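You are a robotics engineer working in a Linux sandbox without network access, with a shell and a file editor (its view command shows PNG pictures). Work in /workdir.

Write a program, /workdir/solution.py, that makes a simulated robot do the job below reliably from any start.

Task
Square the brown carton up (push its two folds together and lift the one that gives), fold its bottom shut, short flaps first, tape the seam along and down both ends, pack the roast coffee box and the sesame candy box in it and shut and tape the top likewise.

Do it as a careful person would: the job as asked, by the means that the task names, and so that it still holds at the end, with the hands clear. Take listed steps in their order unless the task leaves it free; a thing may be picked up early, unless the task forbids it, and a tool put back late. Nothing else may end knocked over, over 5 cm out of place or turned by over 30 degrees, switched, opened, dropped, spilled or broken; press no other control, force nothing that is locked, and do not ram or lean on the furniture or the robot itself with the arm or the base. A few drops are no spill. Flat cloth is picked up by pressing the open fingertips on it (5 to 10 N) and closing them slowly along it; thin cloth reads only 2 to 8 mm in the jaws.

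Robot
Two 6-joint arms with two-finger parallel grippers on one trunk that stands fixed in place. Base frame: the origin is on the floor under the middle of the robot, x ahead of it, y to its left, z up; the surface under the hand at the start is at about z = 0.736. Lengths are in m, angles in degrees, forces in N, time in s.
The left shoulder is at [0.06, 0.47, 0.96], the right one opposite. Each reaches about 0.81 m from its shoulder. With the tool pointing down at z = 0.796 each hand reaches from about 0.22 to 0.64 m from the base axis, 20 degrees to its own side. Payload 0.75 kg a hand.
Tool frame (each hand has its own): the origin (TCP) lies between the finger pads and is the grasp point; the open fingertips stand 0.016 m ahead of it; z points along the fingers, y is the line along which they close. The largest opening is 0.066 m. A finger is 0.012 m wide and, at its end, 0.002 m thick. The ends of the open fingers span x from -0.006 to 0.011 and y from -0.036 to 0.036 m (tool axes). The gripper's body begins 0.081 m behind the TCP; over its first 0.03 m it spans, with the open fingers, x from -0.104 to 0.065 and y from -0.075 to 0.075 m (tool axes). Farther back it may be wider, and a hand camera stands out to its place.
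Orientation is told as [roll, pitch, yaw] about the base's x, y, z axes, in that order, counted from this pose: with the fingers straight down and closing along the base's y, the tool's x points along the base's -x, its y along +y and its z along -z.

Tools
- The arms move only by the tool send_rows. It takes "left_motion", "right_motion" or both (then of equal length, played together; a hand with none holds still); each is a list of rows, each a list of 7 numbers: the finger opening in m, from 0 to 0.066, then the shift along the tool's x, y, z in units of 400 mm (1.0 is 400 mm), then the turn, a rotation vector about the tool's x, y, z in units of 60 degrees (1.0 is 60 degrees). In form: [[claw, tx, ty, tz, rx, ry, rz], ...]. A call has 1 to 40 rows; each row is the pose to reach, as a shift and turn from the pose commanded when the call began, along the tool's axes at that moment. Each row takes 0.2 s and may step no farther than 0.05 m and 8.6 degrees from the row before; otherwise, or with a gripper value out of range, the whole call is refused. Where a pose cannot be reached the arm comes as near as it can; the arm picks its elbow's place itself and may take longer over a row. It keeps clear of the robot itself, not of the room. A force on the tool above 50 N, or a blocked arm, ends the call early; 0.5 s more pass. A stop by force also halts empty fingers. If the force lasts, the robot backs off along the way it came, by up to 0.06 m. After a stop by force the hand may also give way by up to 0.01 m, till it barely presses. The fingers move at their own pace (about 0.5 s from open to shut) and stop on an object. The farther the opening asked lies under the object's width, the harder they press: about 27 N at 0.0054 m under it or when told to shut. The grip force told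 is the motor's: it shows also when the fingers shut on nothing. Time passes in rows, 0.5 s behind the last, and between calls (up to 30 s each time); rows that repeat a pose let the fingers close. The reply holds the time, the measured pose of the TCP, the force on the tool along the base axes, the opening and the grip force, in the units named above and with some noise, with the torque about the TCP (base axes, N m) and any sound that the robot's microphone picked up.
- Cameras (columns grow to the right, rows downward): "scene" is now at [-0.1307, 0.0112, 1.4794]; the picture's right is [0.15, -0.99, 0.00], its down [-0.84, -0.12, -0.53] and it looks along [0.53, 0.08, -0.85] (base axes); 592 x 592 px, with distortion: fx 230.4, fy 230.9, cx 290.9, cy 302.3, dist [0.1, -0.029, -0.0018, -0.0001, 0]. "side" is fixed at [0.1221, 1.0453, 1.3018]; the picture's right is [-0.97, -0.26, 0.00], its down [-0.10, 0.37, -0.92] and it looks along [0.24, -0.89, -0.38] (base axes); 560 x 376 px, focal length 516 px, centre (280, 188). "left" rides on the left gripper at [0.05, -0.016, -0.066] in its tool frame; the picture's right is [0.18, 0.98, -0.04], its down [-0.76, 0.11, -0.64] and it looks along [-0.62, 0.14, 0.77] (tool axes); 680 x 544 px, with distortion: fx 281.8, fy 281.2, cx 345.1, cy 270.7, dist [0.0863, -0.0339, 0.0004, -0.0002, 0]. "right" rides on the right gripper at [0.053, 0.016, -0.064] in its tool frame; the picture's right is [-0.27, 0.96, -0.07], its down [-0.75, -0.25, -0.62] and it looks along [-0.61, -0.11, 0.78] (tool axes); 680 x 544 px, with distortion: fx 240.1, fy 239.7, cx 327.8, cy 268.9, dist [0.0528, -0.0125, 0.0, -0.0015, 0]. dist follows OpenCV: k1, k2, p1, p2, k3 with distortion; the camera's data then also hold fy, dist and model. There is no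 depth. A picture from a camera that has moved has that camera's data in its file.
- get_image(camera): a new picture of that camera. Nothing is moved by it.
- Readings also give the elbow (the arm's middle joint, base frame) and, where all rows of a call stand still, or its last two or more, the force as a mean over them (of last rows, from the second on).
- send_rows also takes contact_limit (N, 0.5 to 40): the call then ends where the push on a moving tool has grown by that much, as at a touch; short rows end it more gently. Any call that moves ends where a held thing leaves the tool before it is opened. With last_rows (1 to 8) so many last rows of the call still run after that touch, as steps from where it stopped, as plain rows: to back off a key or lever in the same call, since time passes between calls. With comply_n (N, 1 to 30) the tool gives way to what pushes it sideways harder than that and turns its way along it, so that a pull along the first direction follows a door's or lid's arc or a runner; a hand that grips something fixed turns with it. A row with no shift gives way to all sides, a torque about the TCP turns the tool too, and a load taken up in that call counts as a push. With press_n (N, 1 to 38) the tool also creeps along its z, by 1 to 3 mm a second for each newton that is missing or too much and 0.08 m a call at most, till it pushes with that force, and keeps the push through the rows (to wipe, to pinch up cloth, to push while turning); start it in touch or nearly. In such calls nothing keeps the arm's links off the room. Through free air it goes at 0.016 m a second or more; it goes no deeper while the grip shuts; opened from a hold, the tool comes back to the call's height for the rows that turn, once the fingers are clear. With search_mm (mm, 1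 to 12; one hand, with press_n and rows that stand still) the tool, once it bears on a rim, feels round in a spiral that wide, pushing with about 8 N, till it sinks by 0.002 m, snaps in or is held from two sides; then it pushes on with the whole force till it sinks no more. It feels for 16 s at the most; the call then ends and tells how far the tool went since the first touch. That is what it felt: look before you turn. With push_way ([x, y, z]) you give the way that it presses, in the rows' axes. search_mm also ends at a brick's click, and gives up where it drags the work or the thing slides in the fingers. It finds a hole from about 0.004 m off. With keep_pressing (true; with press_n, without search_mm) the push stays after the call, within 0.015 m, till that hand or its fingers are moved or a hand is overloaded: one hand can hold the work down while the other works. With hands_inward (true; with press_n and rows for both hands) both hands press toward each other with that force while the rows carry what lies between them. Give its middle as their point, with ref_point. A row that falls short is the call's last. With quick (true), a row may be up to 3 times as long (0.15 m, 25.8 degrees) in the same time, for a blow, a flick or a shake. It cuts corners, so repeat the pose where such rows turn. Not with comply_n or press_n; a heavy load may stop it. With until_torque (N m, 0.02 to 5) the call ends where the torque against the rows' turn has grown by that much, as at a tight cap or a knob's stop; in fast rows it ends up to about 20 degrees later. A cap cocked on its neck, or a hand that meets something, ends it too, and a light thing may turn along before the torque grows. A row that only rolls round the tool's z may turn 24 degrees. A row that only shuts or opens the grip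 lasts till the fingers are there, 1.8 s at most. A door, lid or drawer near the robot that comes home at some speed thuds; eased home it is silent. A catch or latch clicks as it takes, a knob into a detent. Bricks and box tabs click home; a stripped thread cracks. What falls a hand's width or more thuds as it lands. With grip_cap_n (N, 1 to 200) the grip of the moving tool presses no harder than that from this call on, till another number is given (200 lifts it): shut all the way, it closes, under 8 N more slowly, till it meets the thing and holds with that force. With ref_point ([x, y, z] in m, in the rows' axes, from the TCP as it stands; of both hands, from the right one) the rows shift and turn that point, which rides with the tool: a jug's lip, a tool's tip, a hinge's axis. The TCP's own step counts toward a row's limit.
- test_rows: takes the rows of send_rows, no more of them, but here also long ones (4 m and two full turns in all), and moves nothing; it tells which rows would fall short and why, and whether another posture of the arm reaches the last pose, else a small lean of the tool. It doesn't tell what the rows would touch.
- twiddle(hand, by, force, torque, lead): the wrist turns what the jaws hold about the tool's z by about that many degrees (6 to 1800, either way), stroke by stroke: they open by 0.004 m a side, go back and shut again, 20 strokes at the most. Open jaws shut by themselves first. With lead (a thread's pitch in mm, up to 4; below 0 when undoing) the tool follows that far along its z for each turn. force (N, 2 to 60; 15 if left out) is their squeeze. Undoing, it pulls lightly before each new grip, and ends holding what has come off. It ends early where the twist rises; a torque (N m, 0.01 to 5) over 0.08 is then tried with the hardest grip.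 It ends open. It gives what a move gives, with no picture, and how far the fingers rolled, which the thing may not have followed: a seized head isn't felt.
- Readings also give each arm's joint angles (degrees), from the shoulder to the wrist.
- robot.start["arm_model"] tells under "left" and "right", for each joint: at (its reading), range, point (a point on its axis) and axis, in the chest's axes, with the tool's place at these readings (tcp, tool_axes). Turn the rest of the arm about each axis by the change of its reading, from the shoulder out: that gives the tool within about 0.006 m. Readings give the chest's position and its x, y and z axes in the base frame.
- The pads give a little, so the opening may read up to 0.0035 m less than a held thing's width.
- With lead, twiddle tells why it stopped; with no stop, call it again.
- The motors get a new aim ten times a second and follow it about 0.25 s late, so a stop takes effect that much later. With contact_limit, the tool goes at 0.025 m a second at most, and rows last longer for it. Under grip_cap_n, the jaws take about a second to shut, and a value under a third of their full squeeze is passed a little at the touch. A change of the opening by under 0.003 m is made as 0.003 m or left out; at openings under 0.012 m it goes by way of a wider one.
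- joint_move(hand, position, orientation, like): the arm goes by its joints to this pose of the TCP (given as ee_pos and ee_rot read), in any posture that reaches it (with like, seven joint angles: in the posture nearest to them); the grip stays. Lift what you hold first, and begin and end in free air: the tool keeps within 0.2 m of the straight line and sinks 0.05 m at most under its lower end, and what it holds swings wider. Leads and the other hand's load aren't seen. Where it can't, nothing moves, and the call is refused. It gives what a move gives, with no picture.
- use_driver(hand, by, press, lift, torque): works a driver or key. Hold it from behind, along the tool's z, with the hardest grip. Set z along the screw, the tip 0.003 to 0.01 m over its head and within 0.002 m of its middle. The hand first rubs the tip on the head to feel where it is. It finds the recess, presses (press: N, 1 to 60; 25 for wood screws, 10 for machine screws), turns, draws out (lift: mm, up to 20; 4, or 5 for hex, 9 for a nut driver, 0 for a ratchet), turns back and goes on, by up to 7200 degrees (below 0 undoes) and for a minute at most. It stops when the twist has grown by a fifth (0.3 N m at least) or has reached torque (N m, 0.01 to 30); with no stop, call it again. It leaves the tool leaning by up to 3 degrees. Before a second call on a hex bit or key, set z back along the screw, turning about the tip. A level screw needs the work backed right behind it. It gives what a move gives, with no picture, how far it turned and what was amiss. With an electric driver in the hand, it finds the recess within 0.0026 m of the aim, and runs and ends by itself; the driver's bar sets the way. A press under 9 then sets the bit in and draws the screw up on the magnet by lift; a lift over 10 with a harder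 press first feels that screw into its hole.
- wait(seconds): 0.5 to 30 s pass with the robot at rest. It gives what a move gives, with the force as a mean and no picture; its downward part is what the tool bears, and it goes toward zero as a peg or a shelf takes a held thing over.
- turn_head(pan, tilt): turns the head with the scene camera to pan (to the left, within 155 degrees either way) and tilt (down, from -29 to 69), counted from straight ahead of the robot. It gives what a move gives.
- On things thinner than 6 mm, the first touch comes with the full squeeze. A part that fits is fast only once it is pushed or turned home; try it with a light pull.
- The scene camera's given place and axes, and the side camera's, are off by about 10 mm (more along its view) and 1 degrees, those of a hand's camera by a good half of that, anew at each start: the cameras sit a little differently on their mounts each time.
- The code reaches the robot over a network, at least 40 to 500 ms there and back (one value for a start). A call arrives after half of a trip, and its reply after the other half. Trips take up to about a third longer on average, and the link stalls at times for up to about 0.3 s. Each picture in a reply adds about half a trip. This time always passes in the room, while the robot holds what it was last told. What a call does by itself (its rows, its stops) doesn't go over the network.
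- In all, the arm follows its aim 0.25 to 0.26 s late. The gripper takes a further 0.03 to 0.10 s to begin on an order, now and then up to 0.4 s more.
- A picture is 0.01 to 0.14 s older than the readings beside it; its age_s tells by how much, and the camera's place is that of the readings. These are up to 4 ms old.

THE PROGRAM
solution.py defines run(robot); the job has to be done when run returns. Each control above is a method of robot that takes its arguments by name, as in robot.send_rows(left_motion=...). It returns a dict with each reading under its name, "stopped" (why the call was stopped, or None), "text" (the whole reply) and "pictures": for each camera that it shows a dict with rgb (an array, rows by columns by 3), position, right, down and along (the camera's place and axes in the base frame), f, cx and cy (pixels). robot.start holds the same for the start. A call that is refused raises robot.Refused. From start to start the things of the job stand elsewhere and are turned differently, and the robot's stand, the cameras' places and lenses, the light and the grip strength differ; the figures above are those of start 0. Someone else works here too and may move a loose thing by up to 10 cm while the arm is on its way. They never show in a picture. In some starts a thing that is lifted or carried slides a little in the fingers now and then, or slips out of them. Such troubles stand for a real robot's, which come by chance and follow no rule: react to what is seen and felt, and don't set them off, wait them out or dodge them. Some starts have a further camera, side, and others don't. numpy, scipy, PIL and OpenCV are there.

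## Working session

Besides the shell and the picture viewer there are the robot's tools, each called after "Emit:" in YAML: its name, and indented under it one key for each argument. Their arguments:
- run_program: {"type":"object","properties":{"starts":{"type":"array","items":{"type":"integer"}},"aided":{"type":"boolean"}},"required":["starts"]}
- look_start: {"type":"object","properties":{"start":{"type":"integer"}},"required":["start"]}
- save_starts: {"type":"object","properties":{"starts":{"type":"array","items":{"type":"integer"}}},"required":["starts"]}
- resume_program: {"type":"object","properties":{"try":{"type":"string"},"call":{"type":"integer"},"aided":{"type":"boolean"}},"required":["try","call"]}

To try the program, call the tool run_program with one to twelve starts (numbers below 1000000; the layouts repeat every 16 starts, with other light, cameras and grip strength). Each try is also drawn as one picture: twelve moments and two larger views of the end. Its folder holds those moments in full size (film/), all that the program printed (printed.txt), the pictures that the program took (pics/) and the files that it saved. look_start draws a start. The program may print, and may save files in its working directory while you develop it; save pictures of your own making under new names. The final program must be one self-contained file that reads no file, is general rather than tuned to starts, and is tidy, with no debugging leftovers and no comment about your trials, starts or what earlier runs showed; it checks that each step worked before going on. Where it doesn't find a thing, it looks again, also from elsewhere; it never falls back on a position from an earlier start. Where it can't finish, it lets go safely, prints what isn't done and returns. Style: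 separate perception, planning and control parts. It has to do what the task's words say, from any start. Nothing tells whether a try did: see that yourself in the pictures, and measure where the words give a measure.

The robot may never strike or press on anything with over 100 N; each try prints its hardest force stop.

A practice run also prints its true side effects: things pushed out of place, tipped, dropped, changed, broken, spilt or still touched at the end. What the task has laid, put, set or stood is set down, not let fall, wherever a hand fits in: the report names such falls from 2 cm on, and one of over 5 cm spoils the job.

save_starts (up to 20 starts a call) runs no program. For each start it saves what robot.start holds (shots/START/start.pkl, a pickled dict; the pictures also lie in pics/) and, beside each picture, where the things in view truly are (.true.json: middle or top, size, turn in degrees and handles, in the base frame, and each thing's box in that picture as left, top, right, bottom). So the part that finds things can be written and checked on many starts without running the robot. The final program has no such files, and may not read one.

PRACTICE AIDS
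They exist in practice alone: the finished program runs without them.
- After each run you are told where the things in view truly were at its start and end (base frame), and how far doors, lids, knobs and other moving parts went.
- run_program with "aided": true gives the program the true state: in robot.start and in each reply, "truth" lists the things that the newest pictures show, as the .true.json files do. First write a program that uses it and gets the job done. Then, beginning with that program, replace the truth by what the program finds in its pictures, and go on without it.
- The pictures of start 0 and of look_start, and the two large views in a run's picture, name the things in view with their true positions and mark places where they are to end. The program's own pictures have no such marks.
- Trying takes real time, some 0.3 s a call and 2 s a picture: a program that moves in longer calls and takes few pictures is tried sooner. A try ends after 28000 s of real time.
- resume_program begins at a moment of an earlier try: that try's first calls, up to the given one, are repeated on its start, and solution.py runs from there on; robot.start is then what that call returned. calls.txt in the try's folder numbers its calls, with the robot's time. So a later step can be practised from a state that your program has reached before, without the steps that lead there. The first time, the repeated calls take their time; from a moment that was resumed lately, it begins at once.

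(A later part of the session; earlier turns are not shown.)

```bash
cd /workdir && wc -l src/*.py && ls dev
```

```text
  227 src/a_geometry.py
  145 src/b_shapes.py
  368 src/c_vision.py
   51 src/d_calibration.py
  185 src/e_planning.py
  182 src/f_poses.py
  262 src/g_control.py
  635 src/h_job.py
 2055 total
__pycache__
a_geometry.py
ba.py
cal1.pkl
cal13.pkl
calstudy.py
cam.py
coll.py
ctl.py
dry.py
dry2.py
ed.py
fine.py
fitmodel.py
fitmodel2.py
fitsag.py
handview.py
harness.py
kin.py
lg.sh
lib.py
mk.sh
mkcal.py
mont.py
reachmap.py
roller.py
steps.py
stiff.py
t_cal.py
t_cal2.py
t_grasp.py
t_gun.py
t_lay.py
t_occ.py
t_spot.py
```

```bash
cd /workdir && cat src/h_*.py
```

```text
# ----------------------------------------------------------------------------
# The job
# ----------------------------------------------------------------------------

SHUT = (90, 90, 90, 90)
BOX_SQUEEZE, FULL_SQUEEZE = 11, 200

LYING_SPREAD = (0.02, 0.02, 0, 0, 0, 5, 6, 0, 0, 0, 0)
HANGING_SPREAD = (0.02, 0.02, 0.01, 10, 10, 10, 10, 0, 0, 0, 0)
STANDING_SPREAD = (0.025, 0.025, 0, 0, 0, 10, 8, 3, 3, 3, 3)
OPEN_SPREAD = (0.025, 0.025, 0, 0, 0, 8, 1.5, 3, 3, 8, 6)
SHUT_SPREAD = (0.025, 0.025, 0, 0, 0, 8, 1.5, 0, 0, 0, 0)


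def require(condition, complaint):
    if not condition:
        raise Failure(complaint)


def close_to(a, b, distance, angle):
    return norm((a - b)[:3, 3]) < distance and norm(rotation_between(a, b)) < angle


class Workshop:
    """What is known of the bench and the things on it, and how the arms get about among them."""

    def __init__(self, robot):
        self.rig = Rig(robot)
        self.sight = Sight(self.rig)
        self.left, self.right = self.rig.arms
        self.room = self.places = None
        self.flat = self.carton = self.gun = None
        self.boxes = {}

    def things(self, *but):
        """The bulk of the things that lie on the bench, without the named ones."""
        bulks = {name: box.shape() for name, box in self.boxes.items()}
        if self.gun is not None:
            bulks["gun"] = gun_bulk(self.gun)
        if self.carton or self.flat is not None:
            bulks["carton"] = self.carton.shape() if self.carton else flat_bulk(self.flat)
        return [solid for name, bulk in bulks.items() if name not in but for solid in bulk]

    def views_of(self, name, *arms):
        return [view.without(self.things(name)) for view in self.sight.look(*arms)]

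    def see_flat(self, *arms):
        base = find_flat_carton(self.views_of("carton", *arms), self.room.bench)
        require(base is not None, "the flat carton is not to be seen")
        self.flat, self.carton = base, None
        return base

    def see_carton(self, guess, spread, *arms, resting=True):
        carton = find_carton(self.views_of("carton", *arms), guess, spread, self.room.bench if resting else None)
        require(carton, "the carton does not look as it should")
        self.flat, self.carton = None, carton
        return carton

    def see_box(self, name, *arms):
        box = find_box(self.views_of(name, *arms), self.room.bench, name)
        require(box, f"the {name} is not to be seen")
        self.boxes[name] = box
        return box

    def see_gun(self, *arms):
        base = find_gun(self.views_of("gun", *arms), self.room.bench)
        require(base is not None, "the tape gun is not to be seen")
        self.gun = base
        return base

    def survey(self, view, bench):
        """Finds the gun, the boxes and the bench's extent in a view in which the flat carton is known."""
        self.boxes, self.gun = {}, find_gun([view.without(flat_shape(self.flat))], bench)
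        require(self.gun is not None, "the tape gun is not to be seen")
        for name in 2 * list(BOX_SIZES):
            box = find_box([view.without(self.things(name))], bench, name)
            if box:
                self.boxes[name] = box
        require(len(self.boxes) == len(BOX_SIZES), "a box is not to be seen")
        self.room = Room(bench, *survey_bench(view, bench, self.things()))

    def swing(self, arm, goal, grip=None):
        """Takes an arm to these joint angles, round whatever is in the way and never turning its load over."""
        arm.ease()
        other = self.rig.other(arm)
        cuboids, others = self.things(), other.spheres(other.q)
        route = Router(arm.spheres, lambda spheres: self.room.clearances(spheres, cuboids, others),
                       lambda q: arm.model.tool(q)[2, :3] @ arm.cargo.top > -0.3, arm.aim_q, goal).route()
        require(route, f"the {arm.name} arm finds no way")
        self.rig.swing(arm, route, grip)

    def travel(self, arm, *poses, grip=None):
        """Takes a hand to the first pose, in a posture from which it can go on through the others."""
        path = best_path(arm.model, list(poses), arm.aim_q)
        require(path, f"the {arm.name} hand cannot reach {poses[-1][:3, 3].round(2)}")
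        self.swing(arm, path[0], grip)

    def park(self, *arms):
        for arm in arms:
            self.swing(arm, PARKED)


class Job(Workshop):
    """The steps of the job. Each one looks first, and checks what it has done."""

    def __init__(self, robot):
        super().__init__(robot)
        self.gun_home = self.gun_grip = self.held_box = None
        self.gun_slid = 0.0

    # Getting ready

    def calibrate(self):
        self.rig.call("turn_head", pan=0, tilt=55)
        for arm in self.rig.arms:
            self.rig.anchor(arm)
        self.rig.play({arm: [(PARKED, OPEN, np.zeros(3))] for arm in self.rig.arms})
        shots = [self.sight.shot()]
        scene = shots[0][2]
        self.flat = before = find_flat_carton([scene], BENCH_HEIGHT, 0.015)
        require(before is not None, "the flat carton is not to be seen")
        self.survey(scene, before[2, 3])
        target, cuboids = flat_middle(before)[:3, 3], self.things()
        for arm in self.rig.arms:
            candidates = viewpoints(arm.model, target, (0.22, 0.38),
                                    lambda q: self.room.clearances(arm.spheres(q), cuboids).min() > 0.06, 90)
            for q in telling_views(arm.model, candidates, target, 8):
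                self.swing(arm, q)
                self.rig.wait(0.5)
                shots.append(self.sight.shot(arm))
            self.park(arm)
        require(close_to(before, self.see_flat(), 0.003, 1), "the carton was moved while it was measured")
        calibration = Calibration({arm.name: arm.told for arm in self.rig.arms}, scene.camera, before)
        require(np.percentile(calibration.solve(shots), 25) > 0.5, "the cameras do not agree")
        self.sight.scene_camera, self.flat = calibration.scene, placed(calibration.base)
        for arm in self.rig.arms:
            arm.model = calibration.arms[arm.name]

    def make_room(self):
        """Chooses the work place, and sets the boxes down beside it ready for packing."""
        self.survey(self.sight.look()[0], self.flat[2, 3])
        self.attempt(self.free_gun)
        self.park(self.right)
        self.places = Places(self.room, self.right.model, self.gun)
        waiting = list(BOX_SIZES)
        while waiting:
            waiting.sort(key=lambda name: -max((grasp[0] for grasp in self.grasps(self.left, name, SHIFTING_GRIPS)), default=-99))
            self.attempt(self.set_aside, waiting.pop(0))

    # Boxes

    def grasps(self, arm, name, grips):
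        cuboids = self.things(name)
        return box_grasps(arm.model, self.boxes[name], lambda spheres: self.room.clearances(spheres, cuboids), grips)

    def take_box(self, arm, name, grips):
        for _ in range(3):
            grasps = self.grasps(arm, name, grips)
            require(grasps, f"the {arm.name} hand cannot take the {name}")
            _, expected, grip = grasps[0]
            self.travel(arm, backed(expected.base @ grip, 0.1), expected.base @ grip, grip=OPEN)
            box = self.see_box(name, arm)
            box = replace(box, base=box.base @ turn_z(180 * (box.base[:3, 0] @ expected.base[:3, 0] < 0)))
            if close_to(box.base, expected.base, 0.015, 12):
                break
        else:
            raise Failure(f"the {name} does not stay in its place")
        grip = raised(grip, box.size[2] - expected.size[2])
        tool = box.base @ grip
        self.rig.steer(arm.to(backed(tool, 0.04), tool), most=2, speed=0.08)
        self.rig.move(arm.to(grip=0), hold=5, grip_cap_n=BOX_SQUEEZE)
        require(abs(arm.gap + 0.002 - box.size[1]) < 0.007, f"the fingers missed the {name}")
        self.held_box = self.boxes.pop(name), grip
        arm.cargo = Cargo(filling_spheres(box.shape(), tool), tool[2, :3], 5000 * box.size.prod())
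        self.rig.move(arm.to(raised(tool, 0.04)), speed=0.06)

    def release_box(self, arm):
        self.held_box, arm.cargo = None, arm.NOTHING
        self.rig.move(arm.to())
        self.rig.move(arm.to(grip=min(OPEN, arm.gap + 0.014)), hold=2)
        self.rig.move(arm.to(), grip_cap_n=FULL_SQUEEZE)

    def put_box(self, arm, places):
        box, grip = self.held_box
        base = next((base for base in places
                     if best_path(arm.model, [raised(base @ grip, 0.04), base @ grip, backed(base @ grip, 0.08)], PARKED)), None)
        require(base is not None, f"there is no room for the {box.name}")
        self.travel(arm, raised(base @ grip, 0.04), base @ grip)
        self.rig.steer(arm.to(raised(base @ grip, 0.012), raised(base @ grip, -0.001)), most=3)
        self.release_box(arm)
        self.boxes[box.name] = replace(box, base=base)
        self.rig.move(arm.to(backed(arm.aim, 0.08), grip=OPEN))

    def set_aside(self, name):
        box = self.see_box(name)
        if not self.grasps(self.left, name, SHIFTING_GRIPS):
            self.park(self.left)
            self.take_box(self.right, name, SHIFTING_GRIPS)
            self.put_box(self.right, relay_places(self.room, self.left.model, box, self.things()))
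            self.park(self.right)
        self.take_box(self.left, name, SHIFTING_GRIPS)
        self.put_box(self.left, parking_places(self.room, self.left.model, self.places, box, self.things()))

    # Squaring the carton up

    def drag(self, holds, start, end):
        """Slides the flat carton under fingertips; holds gives each arm's pose on it."""
        for arm, tool in holds.items():
            self.travel(arm, raised(tool, 0.05), tool, end @ inverse(start) @ tool, grip=OPEN)
        if close_to(self.see_flat(), start, 0.01, 3):
            self.rig.move(*(arm.to(tool) for arm, tool in holds.items()), speed=0.06)
            self.rig.move(*(arm.to(push=-3 * Z) for arm in holds))
            middles = [blend(flat_middle(start), flat_middle(end), share) for share in (0.3, 0.65, 1)]
            self.rig.steer(*(arm.to(*(middle @ inverse(flat_middle(start)) @ tool for middle in middles))
                             for arm, tool in holds.items()), most=2, speed=0.07)
            for arm in holds:
                arm.ease()
            self.rig.move(*(arm.to(raised(arm.aim, 0.06), push=0) for arm in holds))

    def lay_out(self):
        """Brings the flat carton to where both hands reach its folds."""
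        goal = self.places.opening
        for _ in range(8):
            base = self.see_flat()
            way, turn = (flat_middle(goal) - flat_middle(base))[:3, 3], wrap(heading(goal) - heading(base))
            if norm(way) < 0.012 and abs(turn) < 4:
                return
            if norm(way) > 0.06:
                arm = min(self.rig.arms, key=lambda arm: norm(arm.model.shoulder - flat_middle(base)[:3, 3]))
                self.park(self.rig.other(arm))
                homeward = unit((arm.model.shoulder - flat_middle(goal)[:3, 3]) * (1, 1, 0))
                self.drag({arm: pressing(base, homeward, 0)}, base, shift(*way) @ base)
            else:
                turn /= np.ceil(abs(turn) / 50 + 1e-6)
                outward = turn_z(-turn / 2)[:3, 1]
                self.drag({self.right: pressing(base, -outward, 0.11), self.left: pressing(base, outward, 0.11)},
                          base, shift(*way) @ flat_middle(base) @ turn_z(turn) @ shift(-WIDTH / 2))
        raise Failure("the flat carton does not follow the fingers")

    def open_up(self):
        """Pushes the two folds together and lifts the right one, which gives; the right hand stays on it."""
        rig, left, right = self.rig, self.left, self.right
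        self.lay_out()
        base = self.flat
        self.travel(left, at_left_fold(base, 0.02, 0.06), at_left_fold(base), grip=OPEN)
        self.travel(right, raised(at_right_fold(base, 2, 0.02), 0.055), at_right_fold(base, 2),
                    at_right_fold(base, 95, lean=45), grip=OPEN)
        require(close_to(self.see_flat(left, right), base, 0.015, 4), "the flat carton was moved")
        base, along = self.flat, self.flat[:3, 0]
        rig.move(left.to(grip=0), right.to(grip=0))
        rig.steer(left.to(at_left_fold(base, 0.018, 0.006), at_left_fold(base, 0.008)),
                  right.to(at_right_fold(base, 2, 0.014), at_right_fold(base, 2, 0.007)), most=1.5)
        rig.move(left.to(at_left_fold(base)), right.to(at_right_fold(base, 2)), speed=0.03)
        rig.move(left.to(push=5 * along), right.to(push=-5 * along))
        rig.move(right.to(raised(right.aim, 0.02)), speed=0.03)

        def span():
            return norm(apply(left.pose, TIP * Z) - apply(right.pose, TIP * Z))

        flat_span = span()
        for force in (11, 14, 17):
            rig.move(left.to(push=force * along), right.to(push=-force * along))
        for force in (12, 20, 25):
            rig.move(left.to(push=force * along), right.to(at_right_fold(base, 30), push=-force * along), speed=0.04)
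            if span() < flat_span - 0.007:
                break
        require(0.007 < flat_span - span() < 0.05, "the carton did not give")
        rig.move(left.to(at_left_fold(base, 0, 0.004, 44), push=6 * along),
                 right.to(at_right_fold(base, 40), push=-6 * along), speed=0.04)
        rig.move(left.to(push=along), right.to(*(at_right_fold(base, corner, lean=45) for corner in (50, 60, 70, 80, 88, 95)),
                                               push=-along), speed=0.06)
        rig.move(right.to(push=-10 * Z - 2 * along))
        rig.move(left.to(at_left_fold(base, 0.04, 0.006, 44), at_left_fold(base, 0.08, 0.1, 55), push=0))
        require(self.see_carton(Carton.lying(base, 93), LYING_SPREAD).corner > 75, "the carton fell flat again")

    def stand_up(self):
        """Takes the lying carton by a short bottom flap and stands it on its top flaps."""
        rig, left, right, carton = self.rig, self.left, self.right, self.carton
        hold = pinching(carton, -1, 38, 0.018, 0.107)
        goal = Carton(raised(self.places.squaring, HALF_TUBE) @ turn_z(-10), 55)
        first, last = carton.end_wall(-1), goal.end_wall(-1)

        def tool(share, lift):
            middle = first[:3, 3] + share * (last - first)[:3, 3]
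            middle[2] = self.room.bench + lift + SIDE * cos(90 * share) + HALF_TUBE * sin(90 * share)
            turn = heading(first) + share * wrap(heading(last) - heading(first))
            return shift(*middle) @ turn_z(turn) @ turn_x(90 - 90 * share) @ inverse(first) @ hold

        way = [tool(share, 0.03) for share in (0.05, 0.25, 0.5, 0.75, 1)]
        self.travel(left, backed(hold, 0.055), hold, *way, grip=0.045)
        rig.steer(left.to(backed(hold, 0.04), hold), most=2, speed=0.08)
        self.pinch(left)
        rig.move(right.to(push=0))
        outward = carton.middle[:3, 0]
        rig.move(right.to(shift(*0.04 * outward + 0.01 * Z) @ right.aim, shift(*0.13 * outward + 0.1 * Z) @ right.aim), speed=0.08)
< truncated lines 298-349 >
...aise Failure("the carton does not stay square")

    # Folding

    def splay(self, place):
        """Brings the carton to a place by its long flaps, and bends them outward so that a hand gets in."""
        rig, left, right = self.rig, self.left, self.right
        goal = Carton(place, upper=(*self.carton.upper[:2], -47, -12), lower=self.carton.lower).resting(self.room.bench)

        def way(side, angle):
            return lambda carton: [by_edge(carton.rim, side, carton.upper[2 + (side > 0)]), by_edge(goal.rim, side, angle)]

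        def bend(*angles):
            rig.move(left.to(*(by_edge(goal.rim, 1, angle / 3) for angle in angles)),
                     right.to(*(by_edge(goal.rim, -1, angle) for angle in angles)), speed=0.08)

        self.take_flaps(OPEN_SPREAD, {left: way(1, -15), right: way(-1, -47)})
        if self.carton.upper[2] > -42:
            bend(-45, -65, -84)
            rig.wait(10)
            bend(-65)
        bend(-47)
        rig.move(left.to(grip=0.03), right.to(grip=0.03), hold=2)
        rig.move(left.to(backed(left.aim, 0.07)), right.to(backed(right.aim, 0.08)))
        require(self.see_carton(goal, OPEN_SPREAD).upper[2] < -33, "the long flap does not stay aside")

    def fold_short_flaps(self):
        """Ends with the open right hand holding both of them down."""
        rig, left, right = self.rig, self.left, self.right
        self.take_flaps(OPEN_SPREAD, {right: lambda carton: [pinching(carton, 1, -25, 0)]})
        rig.move(right.to(push=-10 * Z))
        rim = self.carton.rim
        self.travel(left, raised(on_near_flap(rim, -25, 0.06), 0.05), on_near_flap(rim, 99, 0.044), grip=0.052)
        rig.move(left.to(on_near_flap(rim, -12, 0.055)))
        rig.steer(left.to(*(on_near_flap(rim, angle, 0.055 - angle / 9000) for angle in (10, 30, 50, 70, 86, 99))), again=1)
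        left.ease(keep_force=True)
        rig.move(right.to(push=0))
        rig.move(right.to(grip=0.02), hold=1)
        rig.move(right.to(on_far_flap(rim, -10, 0.055), grip=OPEN), speed=0.05)
        rig.steer(right.to(*(on_far_flap(rim, angle, 0.055 - angle / 12000) for angle in (10, 30, 50, 70, 90, 100))), left.to())
        rig.steer(right.to(on_far_flap(rim, 98, 0.075), on_short_flaps(rim)), left.to(), speed=0.04, again=1)
        left.ease()
        rig.move(left.to(raised(left.aim, 0.05), leaning(rim, (-0.13, 0.05, 0.13), -26, 10), push=0), speed=0.08)
        rig.steer(right.to(), most=16, again=2)
        self.carton = replace(self.carton, upper=(96, 96, *self.carton.upper[2:]))

    def fold_long_flaps(self):
        """Ends with the open left hand astride the seam, holding both of them down."""
        rig, left, right = self.rig, self.left, self.right

        def way(carton):
            return [by_corner(carton.rim, angle) for angle in np.linspace(carton.upper[3], 58, 6)]

        self.take_flaps(OPEN_SPREAD, {left: way})
        rim = self.carton.rim
        rig.move(left.to(*way(self.carton)))
        for angle, lag, gap in ((63, 15, 0.014), (70, 38, 0.024), (80, 65, 0.03), (90, 102, 0.03)):
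            rig.steer(left.to(by_corner(rim, angle, lag, gap), grip=gap), most=6)
        left.ease()
        rig.move(left.to(push=-8 * Z))
        right.ease()
        rig.move(right.to(raised(right.aim, 0.04), shift(*-0.04 * rim[:3, 1]) @ backed(raised(right.aim, 0.04), 0.08), grip=0.04), speed=0.08)
        rig.move(left.to(on_left_flap(rim, 0), grip=0), speed=0.04)
        rig.move(left.to(push=-28 * Z))
        self.carton = replace(self.carton, upper=(90, 90, self.carton.upper[2], 90))
        rim = self.see_carton(self.carton, OPEN_SPREAD).rim
        sweep = [on_right_flap(rim, angle) for angle in (-45, -15, 5, 25, 45, 62, 78)] + [on_right_flap(rim, 90, 0.05)]
        self.travel(right, on_right_flap(rim, -65, 0.095), *sweep, grip=0)
        rig.steer(right.to(*sweep), most=7)
        right.ease()
        rig.move(right.to(push=-15 * Z))
        rig.move(left.to(push=-4 * Z))
        rig.move(left.to(on_left_flap(rim, 0.012)))
        rig.move(left.to(astride_seam(rim, 0.012), grip=OPEN), speed=0.05)
        rig.steer(left.to(astride_seam(rim, 0), push=-8 * Z), most=3)
        rig.move(left.to(push=-28 * Z), right.to(push=0))
        rig.move(right.to(backed(right.aim, 0.12)))
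        self.park(right)
        self.see_carton(replace(self.carton, upper=SHUT), SHUT_SPREAD)

    # Taping

    def grip_gun(self, grip):
        """Shuts the right hand on the handle of the lying gun."""
        rig, right = self.rig, self.right
        for _ in range(3):
            expected = self.gun
            self.travel(right, raised(expected @ grip, 0.1), expected @ grip, grip=OPEN)
            if close_to(self.see_gun(right), expected, 0.015, 8):
                tool = self.gun @ grip
                rig.steer(right.to(raised(tool, 0.05), raised(tool, 0.012), tool, grip=0.05), most=2, speed=0.08)
                rig.move(right.to(grip=0), hold=4)
                return require(0.016 < right.gap < 0.028, "the fingers missed the tape gun")
        raise Failure("the tape gun does not stay in its place")

    def release_gun(self, base):
        rig, right = self.rig, self.right
        self.gun, self.gun_grip, right.cargo = base, None, right.NOTHING
        right.ease()
        rig.move(right.to(), hold=1)
        rig.move(right.to(grip=0.05), hold=2)
        rig.move(right.to(raised(right.aim, 0.08)))

    def slide_gun(self, distance):
        """Slides the gun so far away from the robot."""
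        self.see_gun()
        self.grip_gun(GUN_SLIDING_GRIP)
        goal = shift(distance) @ self.gun
        self.rig.steer(self.right.to(raised(goal, 0.001) @ GUN_SLIDING_GRIP), most=4, again=1)
        self.gun_slid += distance
        self.release_gun(goal)

    def free_gun(self):
        """Slides the gun forward if the deck is in the way of the grip that it is worked with."""
        lack = DECK_EDGE + 0.018 - apply(self.see_gun(), GUN_HOLD - 0.177 * X)[0]
        if lack > 0:
            self.slide_gun(lack + 0.015)

    def take_gun(self):
        self.grip_gun(GUN_GRIP)
        self.gun_home, self.gun = self.gun, None
        self.hold_gun(GUN_GRIP)
        self.rig.move(self.right.to(raised(self.right.aim, 0.06)), speed=0.04)
        self.hold_gun(shift(*GUN_HOLD) @ turn_y(-8) @ shift(*-GUN_HOLD) @ GUN_GRIP)

    def hold_gun(self, grip):
        self.gun_grip = grip
        self.right.cargo = Cargo(filling_spheres(gun_bulk(np.eye(4)), grip), grip[2, :3], GUN_WEIGHT,
                                 apply(inverse(grip), GUN_MIDDLE), apply(inverse(grip), ROLLER))

    def see_held_gun(self):
        views = self.views_of("gun", self.right)
        base = find_held_gun(views, self.right.pose @ inverse(self.gun_grip))
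        require(base is not None, "the tape gun does not sit in the hand")
        self.hold_gun(inverse(base) @ self.right.pose)

    def return_gun(self):
        tool = self.gun_home @ self.gun_grip
        self.travel(self.right, raised(tool, 0.05), tool)
        self.rig.steer(self.right.to(raised(tool, 0.015), tool), most=3, speed=0.04)
        self.release_gun(self.gun_home)

    def tape(self):
        """Lays one strip up the far end, along the seam and down the near end, and cuts it."""
        rig, left, right, rim = self.rig, self.left, self.right, self.carton.rim
        far, wall = rim[:3, 0], END + ROLLER_RADIUS

        def tool(along, height, tilt=0):
            return rolling(rim, along, height, tilt) @ self.gun_grip

        def roll(along, height, tilt, push):
            rig.move(right.to(tool(along, height, tilt), push=push), speed=0.035)

        def roller():
            return apply(inverse(rim) @ right.pose, right.cargo.nose)

        self.travel(right, shift(*-0.13 * rim[:3, 1]) @ tool(0.14, 0.02), tool(0.14, -TAIL), tool(0, 0), tool(-wall, -TAIL, 58))
        self.see_held_gun()
        rig.steer(right.to(shift(*-0.08 * rim[:3, 1]) @ tool(0.145, -0.02), tool(0.14, -TAIL)), most=2, speed=0.08)
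        roll(wall, -TAIL, 0, 0)
        roll(wall, -TAIL, 0, -6 * far)
        right.ease()
        rig.listen()
        roll(wall, -0.012, 6, -6 * far)
        on_wall = roller()[0]
        for height in np.arange(-0.004, 0.03, 0.003):
            roll(wall - 0.004, height, 6, -6 * far)
            if roller()[0] < on_wall - 0.009:
                break
        roll(0.108, height, 6, -5 * far)
        require(roller()[0] < on_wall - 0.012, "the roller is caught at the carton's edge")
        roll(0.095, ROLLER_RADIUS, 6, -4 * far - 4 * Z)
        roll(0.06, ROLLER_RADIUS, 5, -2 * far - 8 * Z)
        roll(0.02, ROLLER_RADIUS, 5, -2 * far - 12 * Z)
        require("rip" in rig.listen(), "the tape did not take")
        rig.move(left.to(push=0))
        rig.move(left.to(raised(left.aim, 0.03)))
        rig.move(left.to(shift(*0.07 * rim[:3, 1]) @ left.aim, beside_seam(rim, 0.025), grip=0))
        rig.move(left.to(beside_seam(rim, 0.005)), speed=0.06)
        rig.move(left.to(push=-25 * Z))
        for along, tilt in ((-0.03, 25), (-0.08, 45), (-0.105, 58)):
            roll(along, ROLLER_RADIUS, tilt, -6 * Z)
        on_top = roller()[2]
        for along in np.arange(-0.111, -0.14, -0.003):
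            roll(along, 0, 58, -6 * Z)
            if roller()[2] < on_top - 0.015:
                break
        roll(-wall, -0.022, 58, 4 * far)
        roll(-wall, -0.032, 58, 6 * far)
        rig.listen()
        for tilt in (45, 40, 35, 30):
            roll(-wall, -0.035, tilt, 4 * far)
            if "snap" in rig.listen():
                break
        else:
            raise Failure("the tape was not cut")
        rig.move(right.to(tool(-0.15, 0.01 - TAIL, tilt), shift(*-0.04 * rim[:3, 1]) @ tool(-0.16, 0.04, tilt), push=0), speed=0.05)
        rig.move(left.to(push=0))
        rig.move(left.to(backed(left.aim, 0.1)))

    def seal(self):
        self.fold_short_flaps()
        self.fold_long_flaps()
        self.take_gun()
        self.tape()
        self.return_gun()
        self.check_seal()

    def check_seal(self):
        rim = self.see_carton(self.carton, SHUT_SPREAD).rim
        view = self.views_of("carton")[0]
        seam = apply(rim, [(along, across, CARD / 2) for along in np.linspace(-0.1, 0.1, 21) for across in (-0.006, 0.006)])
        end = apply(rim, [(-END, 0, -depth) for depth in np.linspace(0.008, 0.03, 6)])
        require(min(taped_share(view, seam), taped_share(view, end)) > 0.8, "the seam is not taped all along")

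    # Packing

    def push_over_to_left(self):
        """Pushes the carton to where the left hand can lie level at its side."""
        rig, right, goal = self.rig, self.right, self.places.turning
        foot = raised(self.carton.middle, -HALF_TUBE)
        way = unit(foot[:3, 1] + goal[:3, 1]) * max(0.01, (goal - foot)[1, 3])
        goal = pose(foot[:3, 3] + way, goal[:3, :3])
        self.travel(right, clamping(foot, -1, 0, 0.12, 0.035), clamping(goal, -1, 0, 0.088), grip=OPEN)
        rig.move(right.to(clamping(foot, -1, 0, 0.088, 0.01), clamping(goal, -1, 0, 0.088)), speed=0.04)
        rig.move(right.to(clamping(goal, -1, 0, 0.088, 0.02)))
        self.see_carton(replace(self.carton, middle=raised(goal, HALF_TUBE)), SHUT_SPREAD)

    def turn_over(self):
        rig, left, right = self.rig, self.left, self.right
        hands = ((left, 1), (right, -1))
        stages = ((0, 0.115), (20, 0.15), (45, 0.162), (90, 0.155), (135, 0.162), (160, 0.15), (180, 0.11))
        foot = raised(self.carton.middle, -HALF_TUBE)
        for arm, side in hands:
            self.travel(arm, clamping(foot, side, 0, 0.12, 0.035), *(clamping(foot, side, *stage) for stage in stages),
                        grip=0.05 * (side > 0))
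        require(close_to(raised(self.see_carton(self.carton, SHUT_SPREAD).middle, -HALF_TUBE), foot, 0.015, 6), "the carton was moved")
        foot = raised(self.carton.middle, -HALF_TUBE)
        rig.steer(*(arm.to(clamping(foot, side, 0, 0.092, 0.012)) for arm, side in hands), most=2)
        rig.move(*(arm.to(clamping(foot, side, 0, 0.092)) for arm, side in hands), speed=0.04)
        rig.move(*(arm.to(push=-10 * side * foot[:3, 1]) for arm, side in hands))
        rig.move(*(arm.to(*(clamping(foot, side, *stage) for stage in stages)) for arm, side in hands), speed=0.08)
        rig.move(*(arm.to(clamping(foot, side, 180, 0.086)) for arm, side in hands), speed=0.03)
        rig.move(left.to(push=0), right.to(push=0))
        rig.move(*(arm.to(clamping(foot, side, 180, 0.09, 0.02), clamping(foot, side, 180, 0.15, 0.04)) for arm, side in hands), speed=0.06)
        self.see_carton(Carton(foot, lower=90), OPEN_SPREAD)

    def pack(self, name, along, lean):
        """Sets a box crosswise in the carton; far from the middle it has to lean, for the hand to fit in."""
        rig, left = self.rig, self.left
        self.see_box(name)
        if not self.grasps(left, name, PACKING_GRIPS):
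            self.set_aside(name)
        self.take_box(left, name, PACKING_GRIPS)
        box, grip = self.held_box

        def tool(height, along=0.0, lean=0):
            height += 2 * CARD - HALF_SHUT + box.size[1] / 2 * sin(lean)
            return self.carton.middle @ shift(along, 0, height) @ turn_y(lean) @ turn_z(90) @ grip

        self.travel(left, tool(0.2), tool(0.03), tool(0, along, lean))
        self.see_carton(self.carton, OPEN_SPREAD)
        entry = max(along, 0)
        rig.steer(left.to(*(tool(height, entry) for height in (0.18, 0.13, 0.085, 0.03)), tool(0.012, along, lean), tool(0, along, lean)),
                  most=2, speed=0.07)
        require(abs(left.lag[2]) < 0.008, f"the {name} does not go in")
        self.release_box(left)
        rig.move(left.to(backed(left.aim, 0.035), tool(0.08, entry), tool(0.19, entry)), speed=0.08)

    # Keeping order

    def tidy_up(self):
        if self.gun_slid:
            self.slide_gun(-self.gun_slid)
        self.park(self.left, self.right)

    def attempt(self, step, *arguments):
        step(*arguments)

    def steps(self):
        return [("cal", self.calibrate), ("room", self.make_room), ("open", self.open_up),
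                ("stand", self.stand_up), ("square", self.square_up),
                ("splay0", lambda: self.splay(self.places.sealing)), ("short", self.fold_short_flaps), ("long", self.fold_long_flaps), ("gun", self.take_gun), ("tape", self.tape),
                ("back", self.return_gun), ("check", self.check_seal), ("push", self.push_over_to_left), ("turn", self.turn_over), ("splay", lambda: self.splay(self.places.packing)),
                ("coffee", lambda: self.pack("roast coffee box", -0.065, 17)), ("candy", lambda: self.pack("sesame candy box", 0.017, 0)),
                ("splay2", lambda: self.splay(self.places.sealing)), ("short2", self.fold_short_flaps), ("long2", self.fold_long_flaps), ("gun2", self.take_gun), ("tape2", self.tape),
                ("back2", self.return_gun), ("check2", self.check_seal), ("park", self.tidy_up)]
```

```bash
cd /workdir && sed -n 295,352p src/h_*.py
```

```text
        rig.move(right.to(push=0))
        outward = carton.middle[:3, 0]
        rig.move(right.to(shift(*0.04 * outward + 0.01 * Z) @ right.aim, shift(*0.13 * outward + 0.1 * Z) @ right.aim), speed=0.08)
        self.park(right)
        rig.move(left.to(*way), speed=0.08)
        guess = Carton(raised(last, 0.03) @ inverse(Carton(np.eye(4), 66).end_wall(-1)), 66)
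        hanging = self.see_carton(guess, HANGING_SPREAD, resting=False)
        goal = replace(goal, corner=hanging.corner)
        down = goal.middle @ inverse(hanging.middle) @ left.pose
        rig.move(left.to(raised(down, 0.02)), speed=0.06)
        rig.move(left.to(down), speed=0.03)
        rig.move(left.to(grip=0.035), hold=2)
        rig.move(left.to(raised(down, 0.06)))
        self.see_carton(goal, STANDING_SPREAD)

    def pinch(self, *arms):
        for arm in arms:
            arm.ease()
        self.rig.move(*(arm.to(grip=0) for arm in arms), hold=2)
        require(all(arm.holds and arm.gap < 2 * CARD for arm in arms), "the fingers missed a flap")

    def take_flaps(self, spread, ways):
        """Pinches flaps; ways gives, for each arm, the hold and the poses after it as a function of the carton."""
        for _ in range(3):
            expected = self.carton
            for arm, way in ways.items():
                self.travel(arm, backed(way(expected)[0], 0.065), *way(expected), grip=0.045)
            carton = self.see_carton(expected, spread, *ways)
            holds = {arm: way(carton)[0] for arm, way in ways.items()}
            if all(close_to(hold, ways[arm](expected)[0], 0.025, 15) for arm, hold in holds.items()):
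                self.rig.steer(*(arm.to(backed(hold, 0.045), hold) for arm, hold in holds.items()), most=2, speed=0.08)
                return self.pinch(*ways)
        raise Failure("the carton does not stay in its place")

    def square_up(self):
        """Bends the corners past square until they no longer spring back; the left hand keeps its hold."""
        rig, left, right = self.rig, self.left, self.right
        holds = {left: lambda carton: pinching(carton, -1, 6), right: lambda carton: pinching(carton, 1, -25)}

        def carry(*stages):
            cartons = [Carton(raised(self.places.squaring, HALF_TUBE + lift) @ turn_z(turn), corner) for turn, corner, lift in stages]
            rig.move(*(arm.to(*map(hold, cartons)) for arm, hold in holds.items()), speed=0.08)
            return cartons[-1]

        for corner in (148, 160, 168):
            self.take_flaps(STANDING_SPREAD, {left: lambda carton: [holds[left](carton)],
                                              right: lambda carton: [holds[right](carton)]})
            carry((-35, 100, 0.004), (-60, 125, 0.004), (-70, corner, 0.004))
            rig.wait(15)
            goal = carry((-60, 125, 0.004), (-35, 100, 0.004), (0, 90, 0.004), (0, 90, 0))
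            rig.move(left.to(grip=0.04), right.to(grip=0.04), hold=2)
            rig.move(left.to(backed(left.aim, 0.07)), right.to(backed(right.aim, 0.075)))
            if abs(self.see_carton(goal, STANDING_SPREAD).corner - 90) < 5:
                return
        raise Failure("the carton does not stay square")

    # Folding
```

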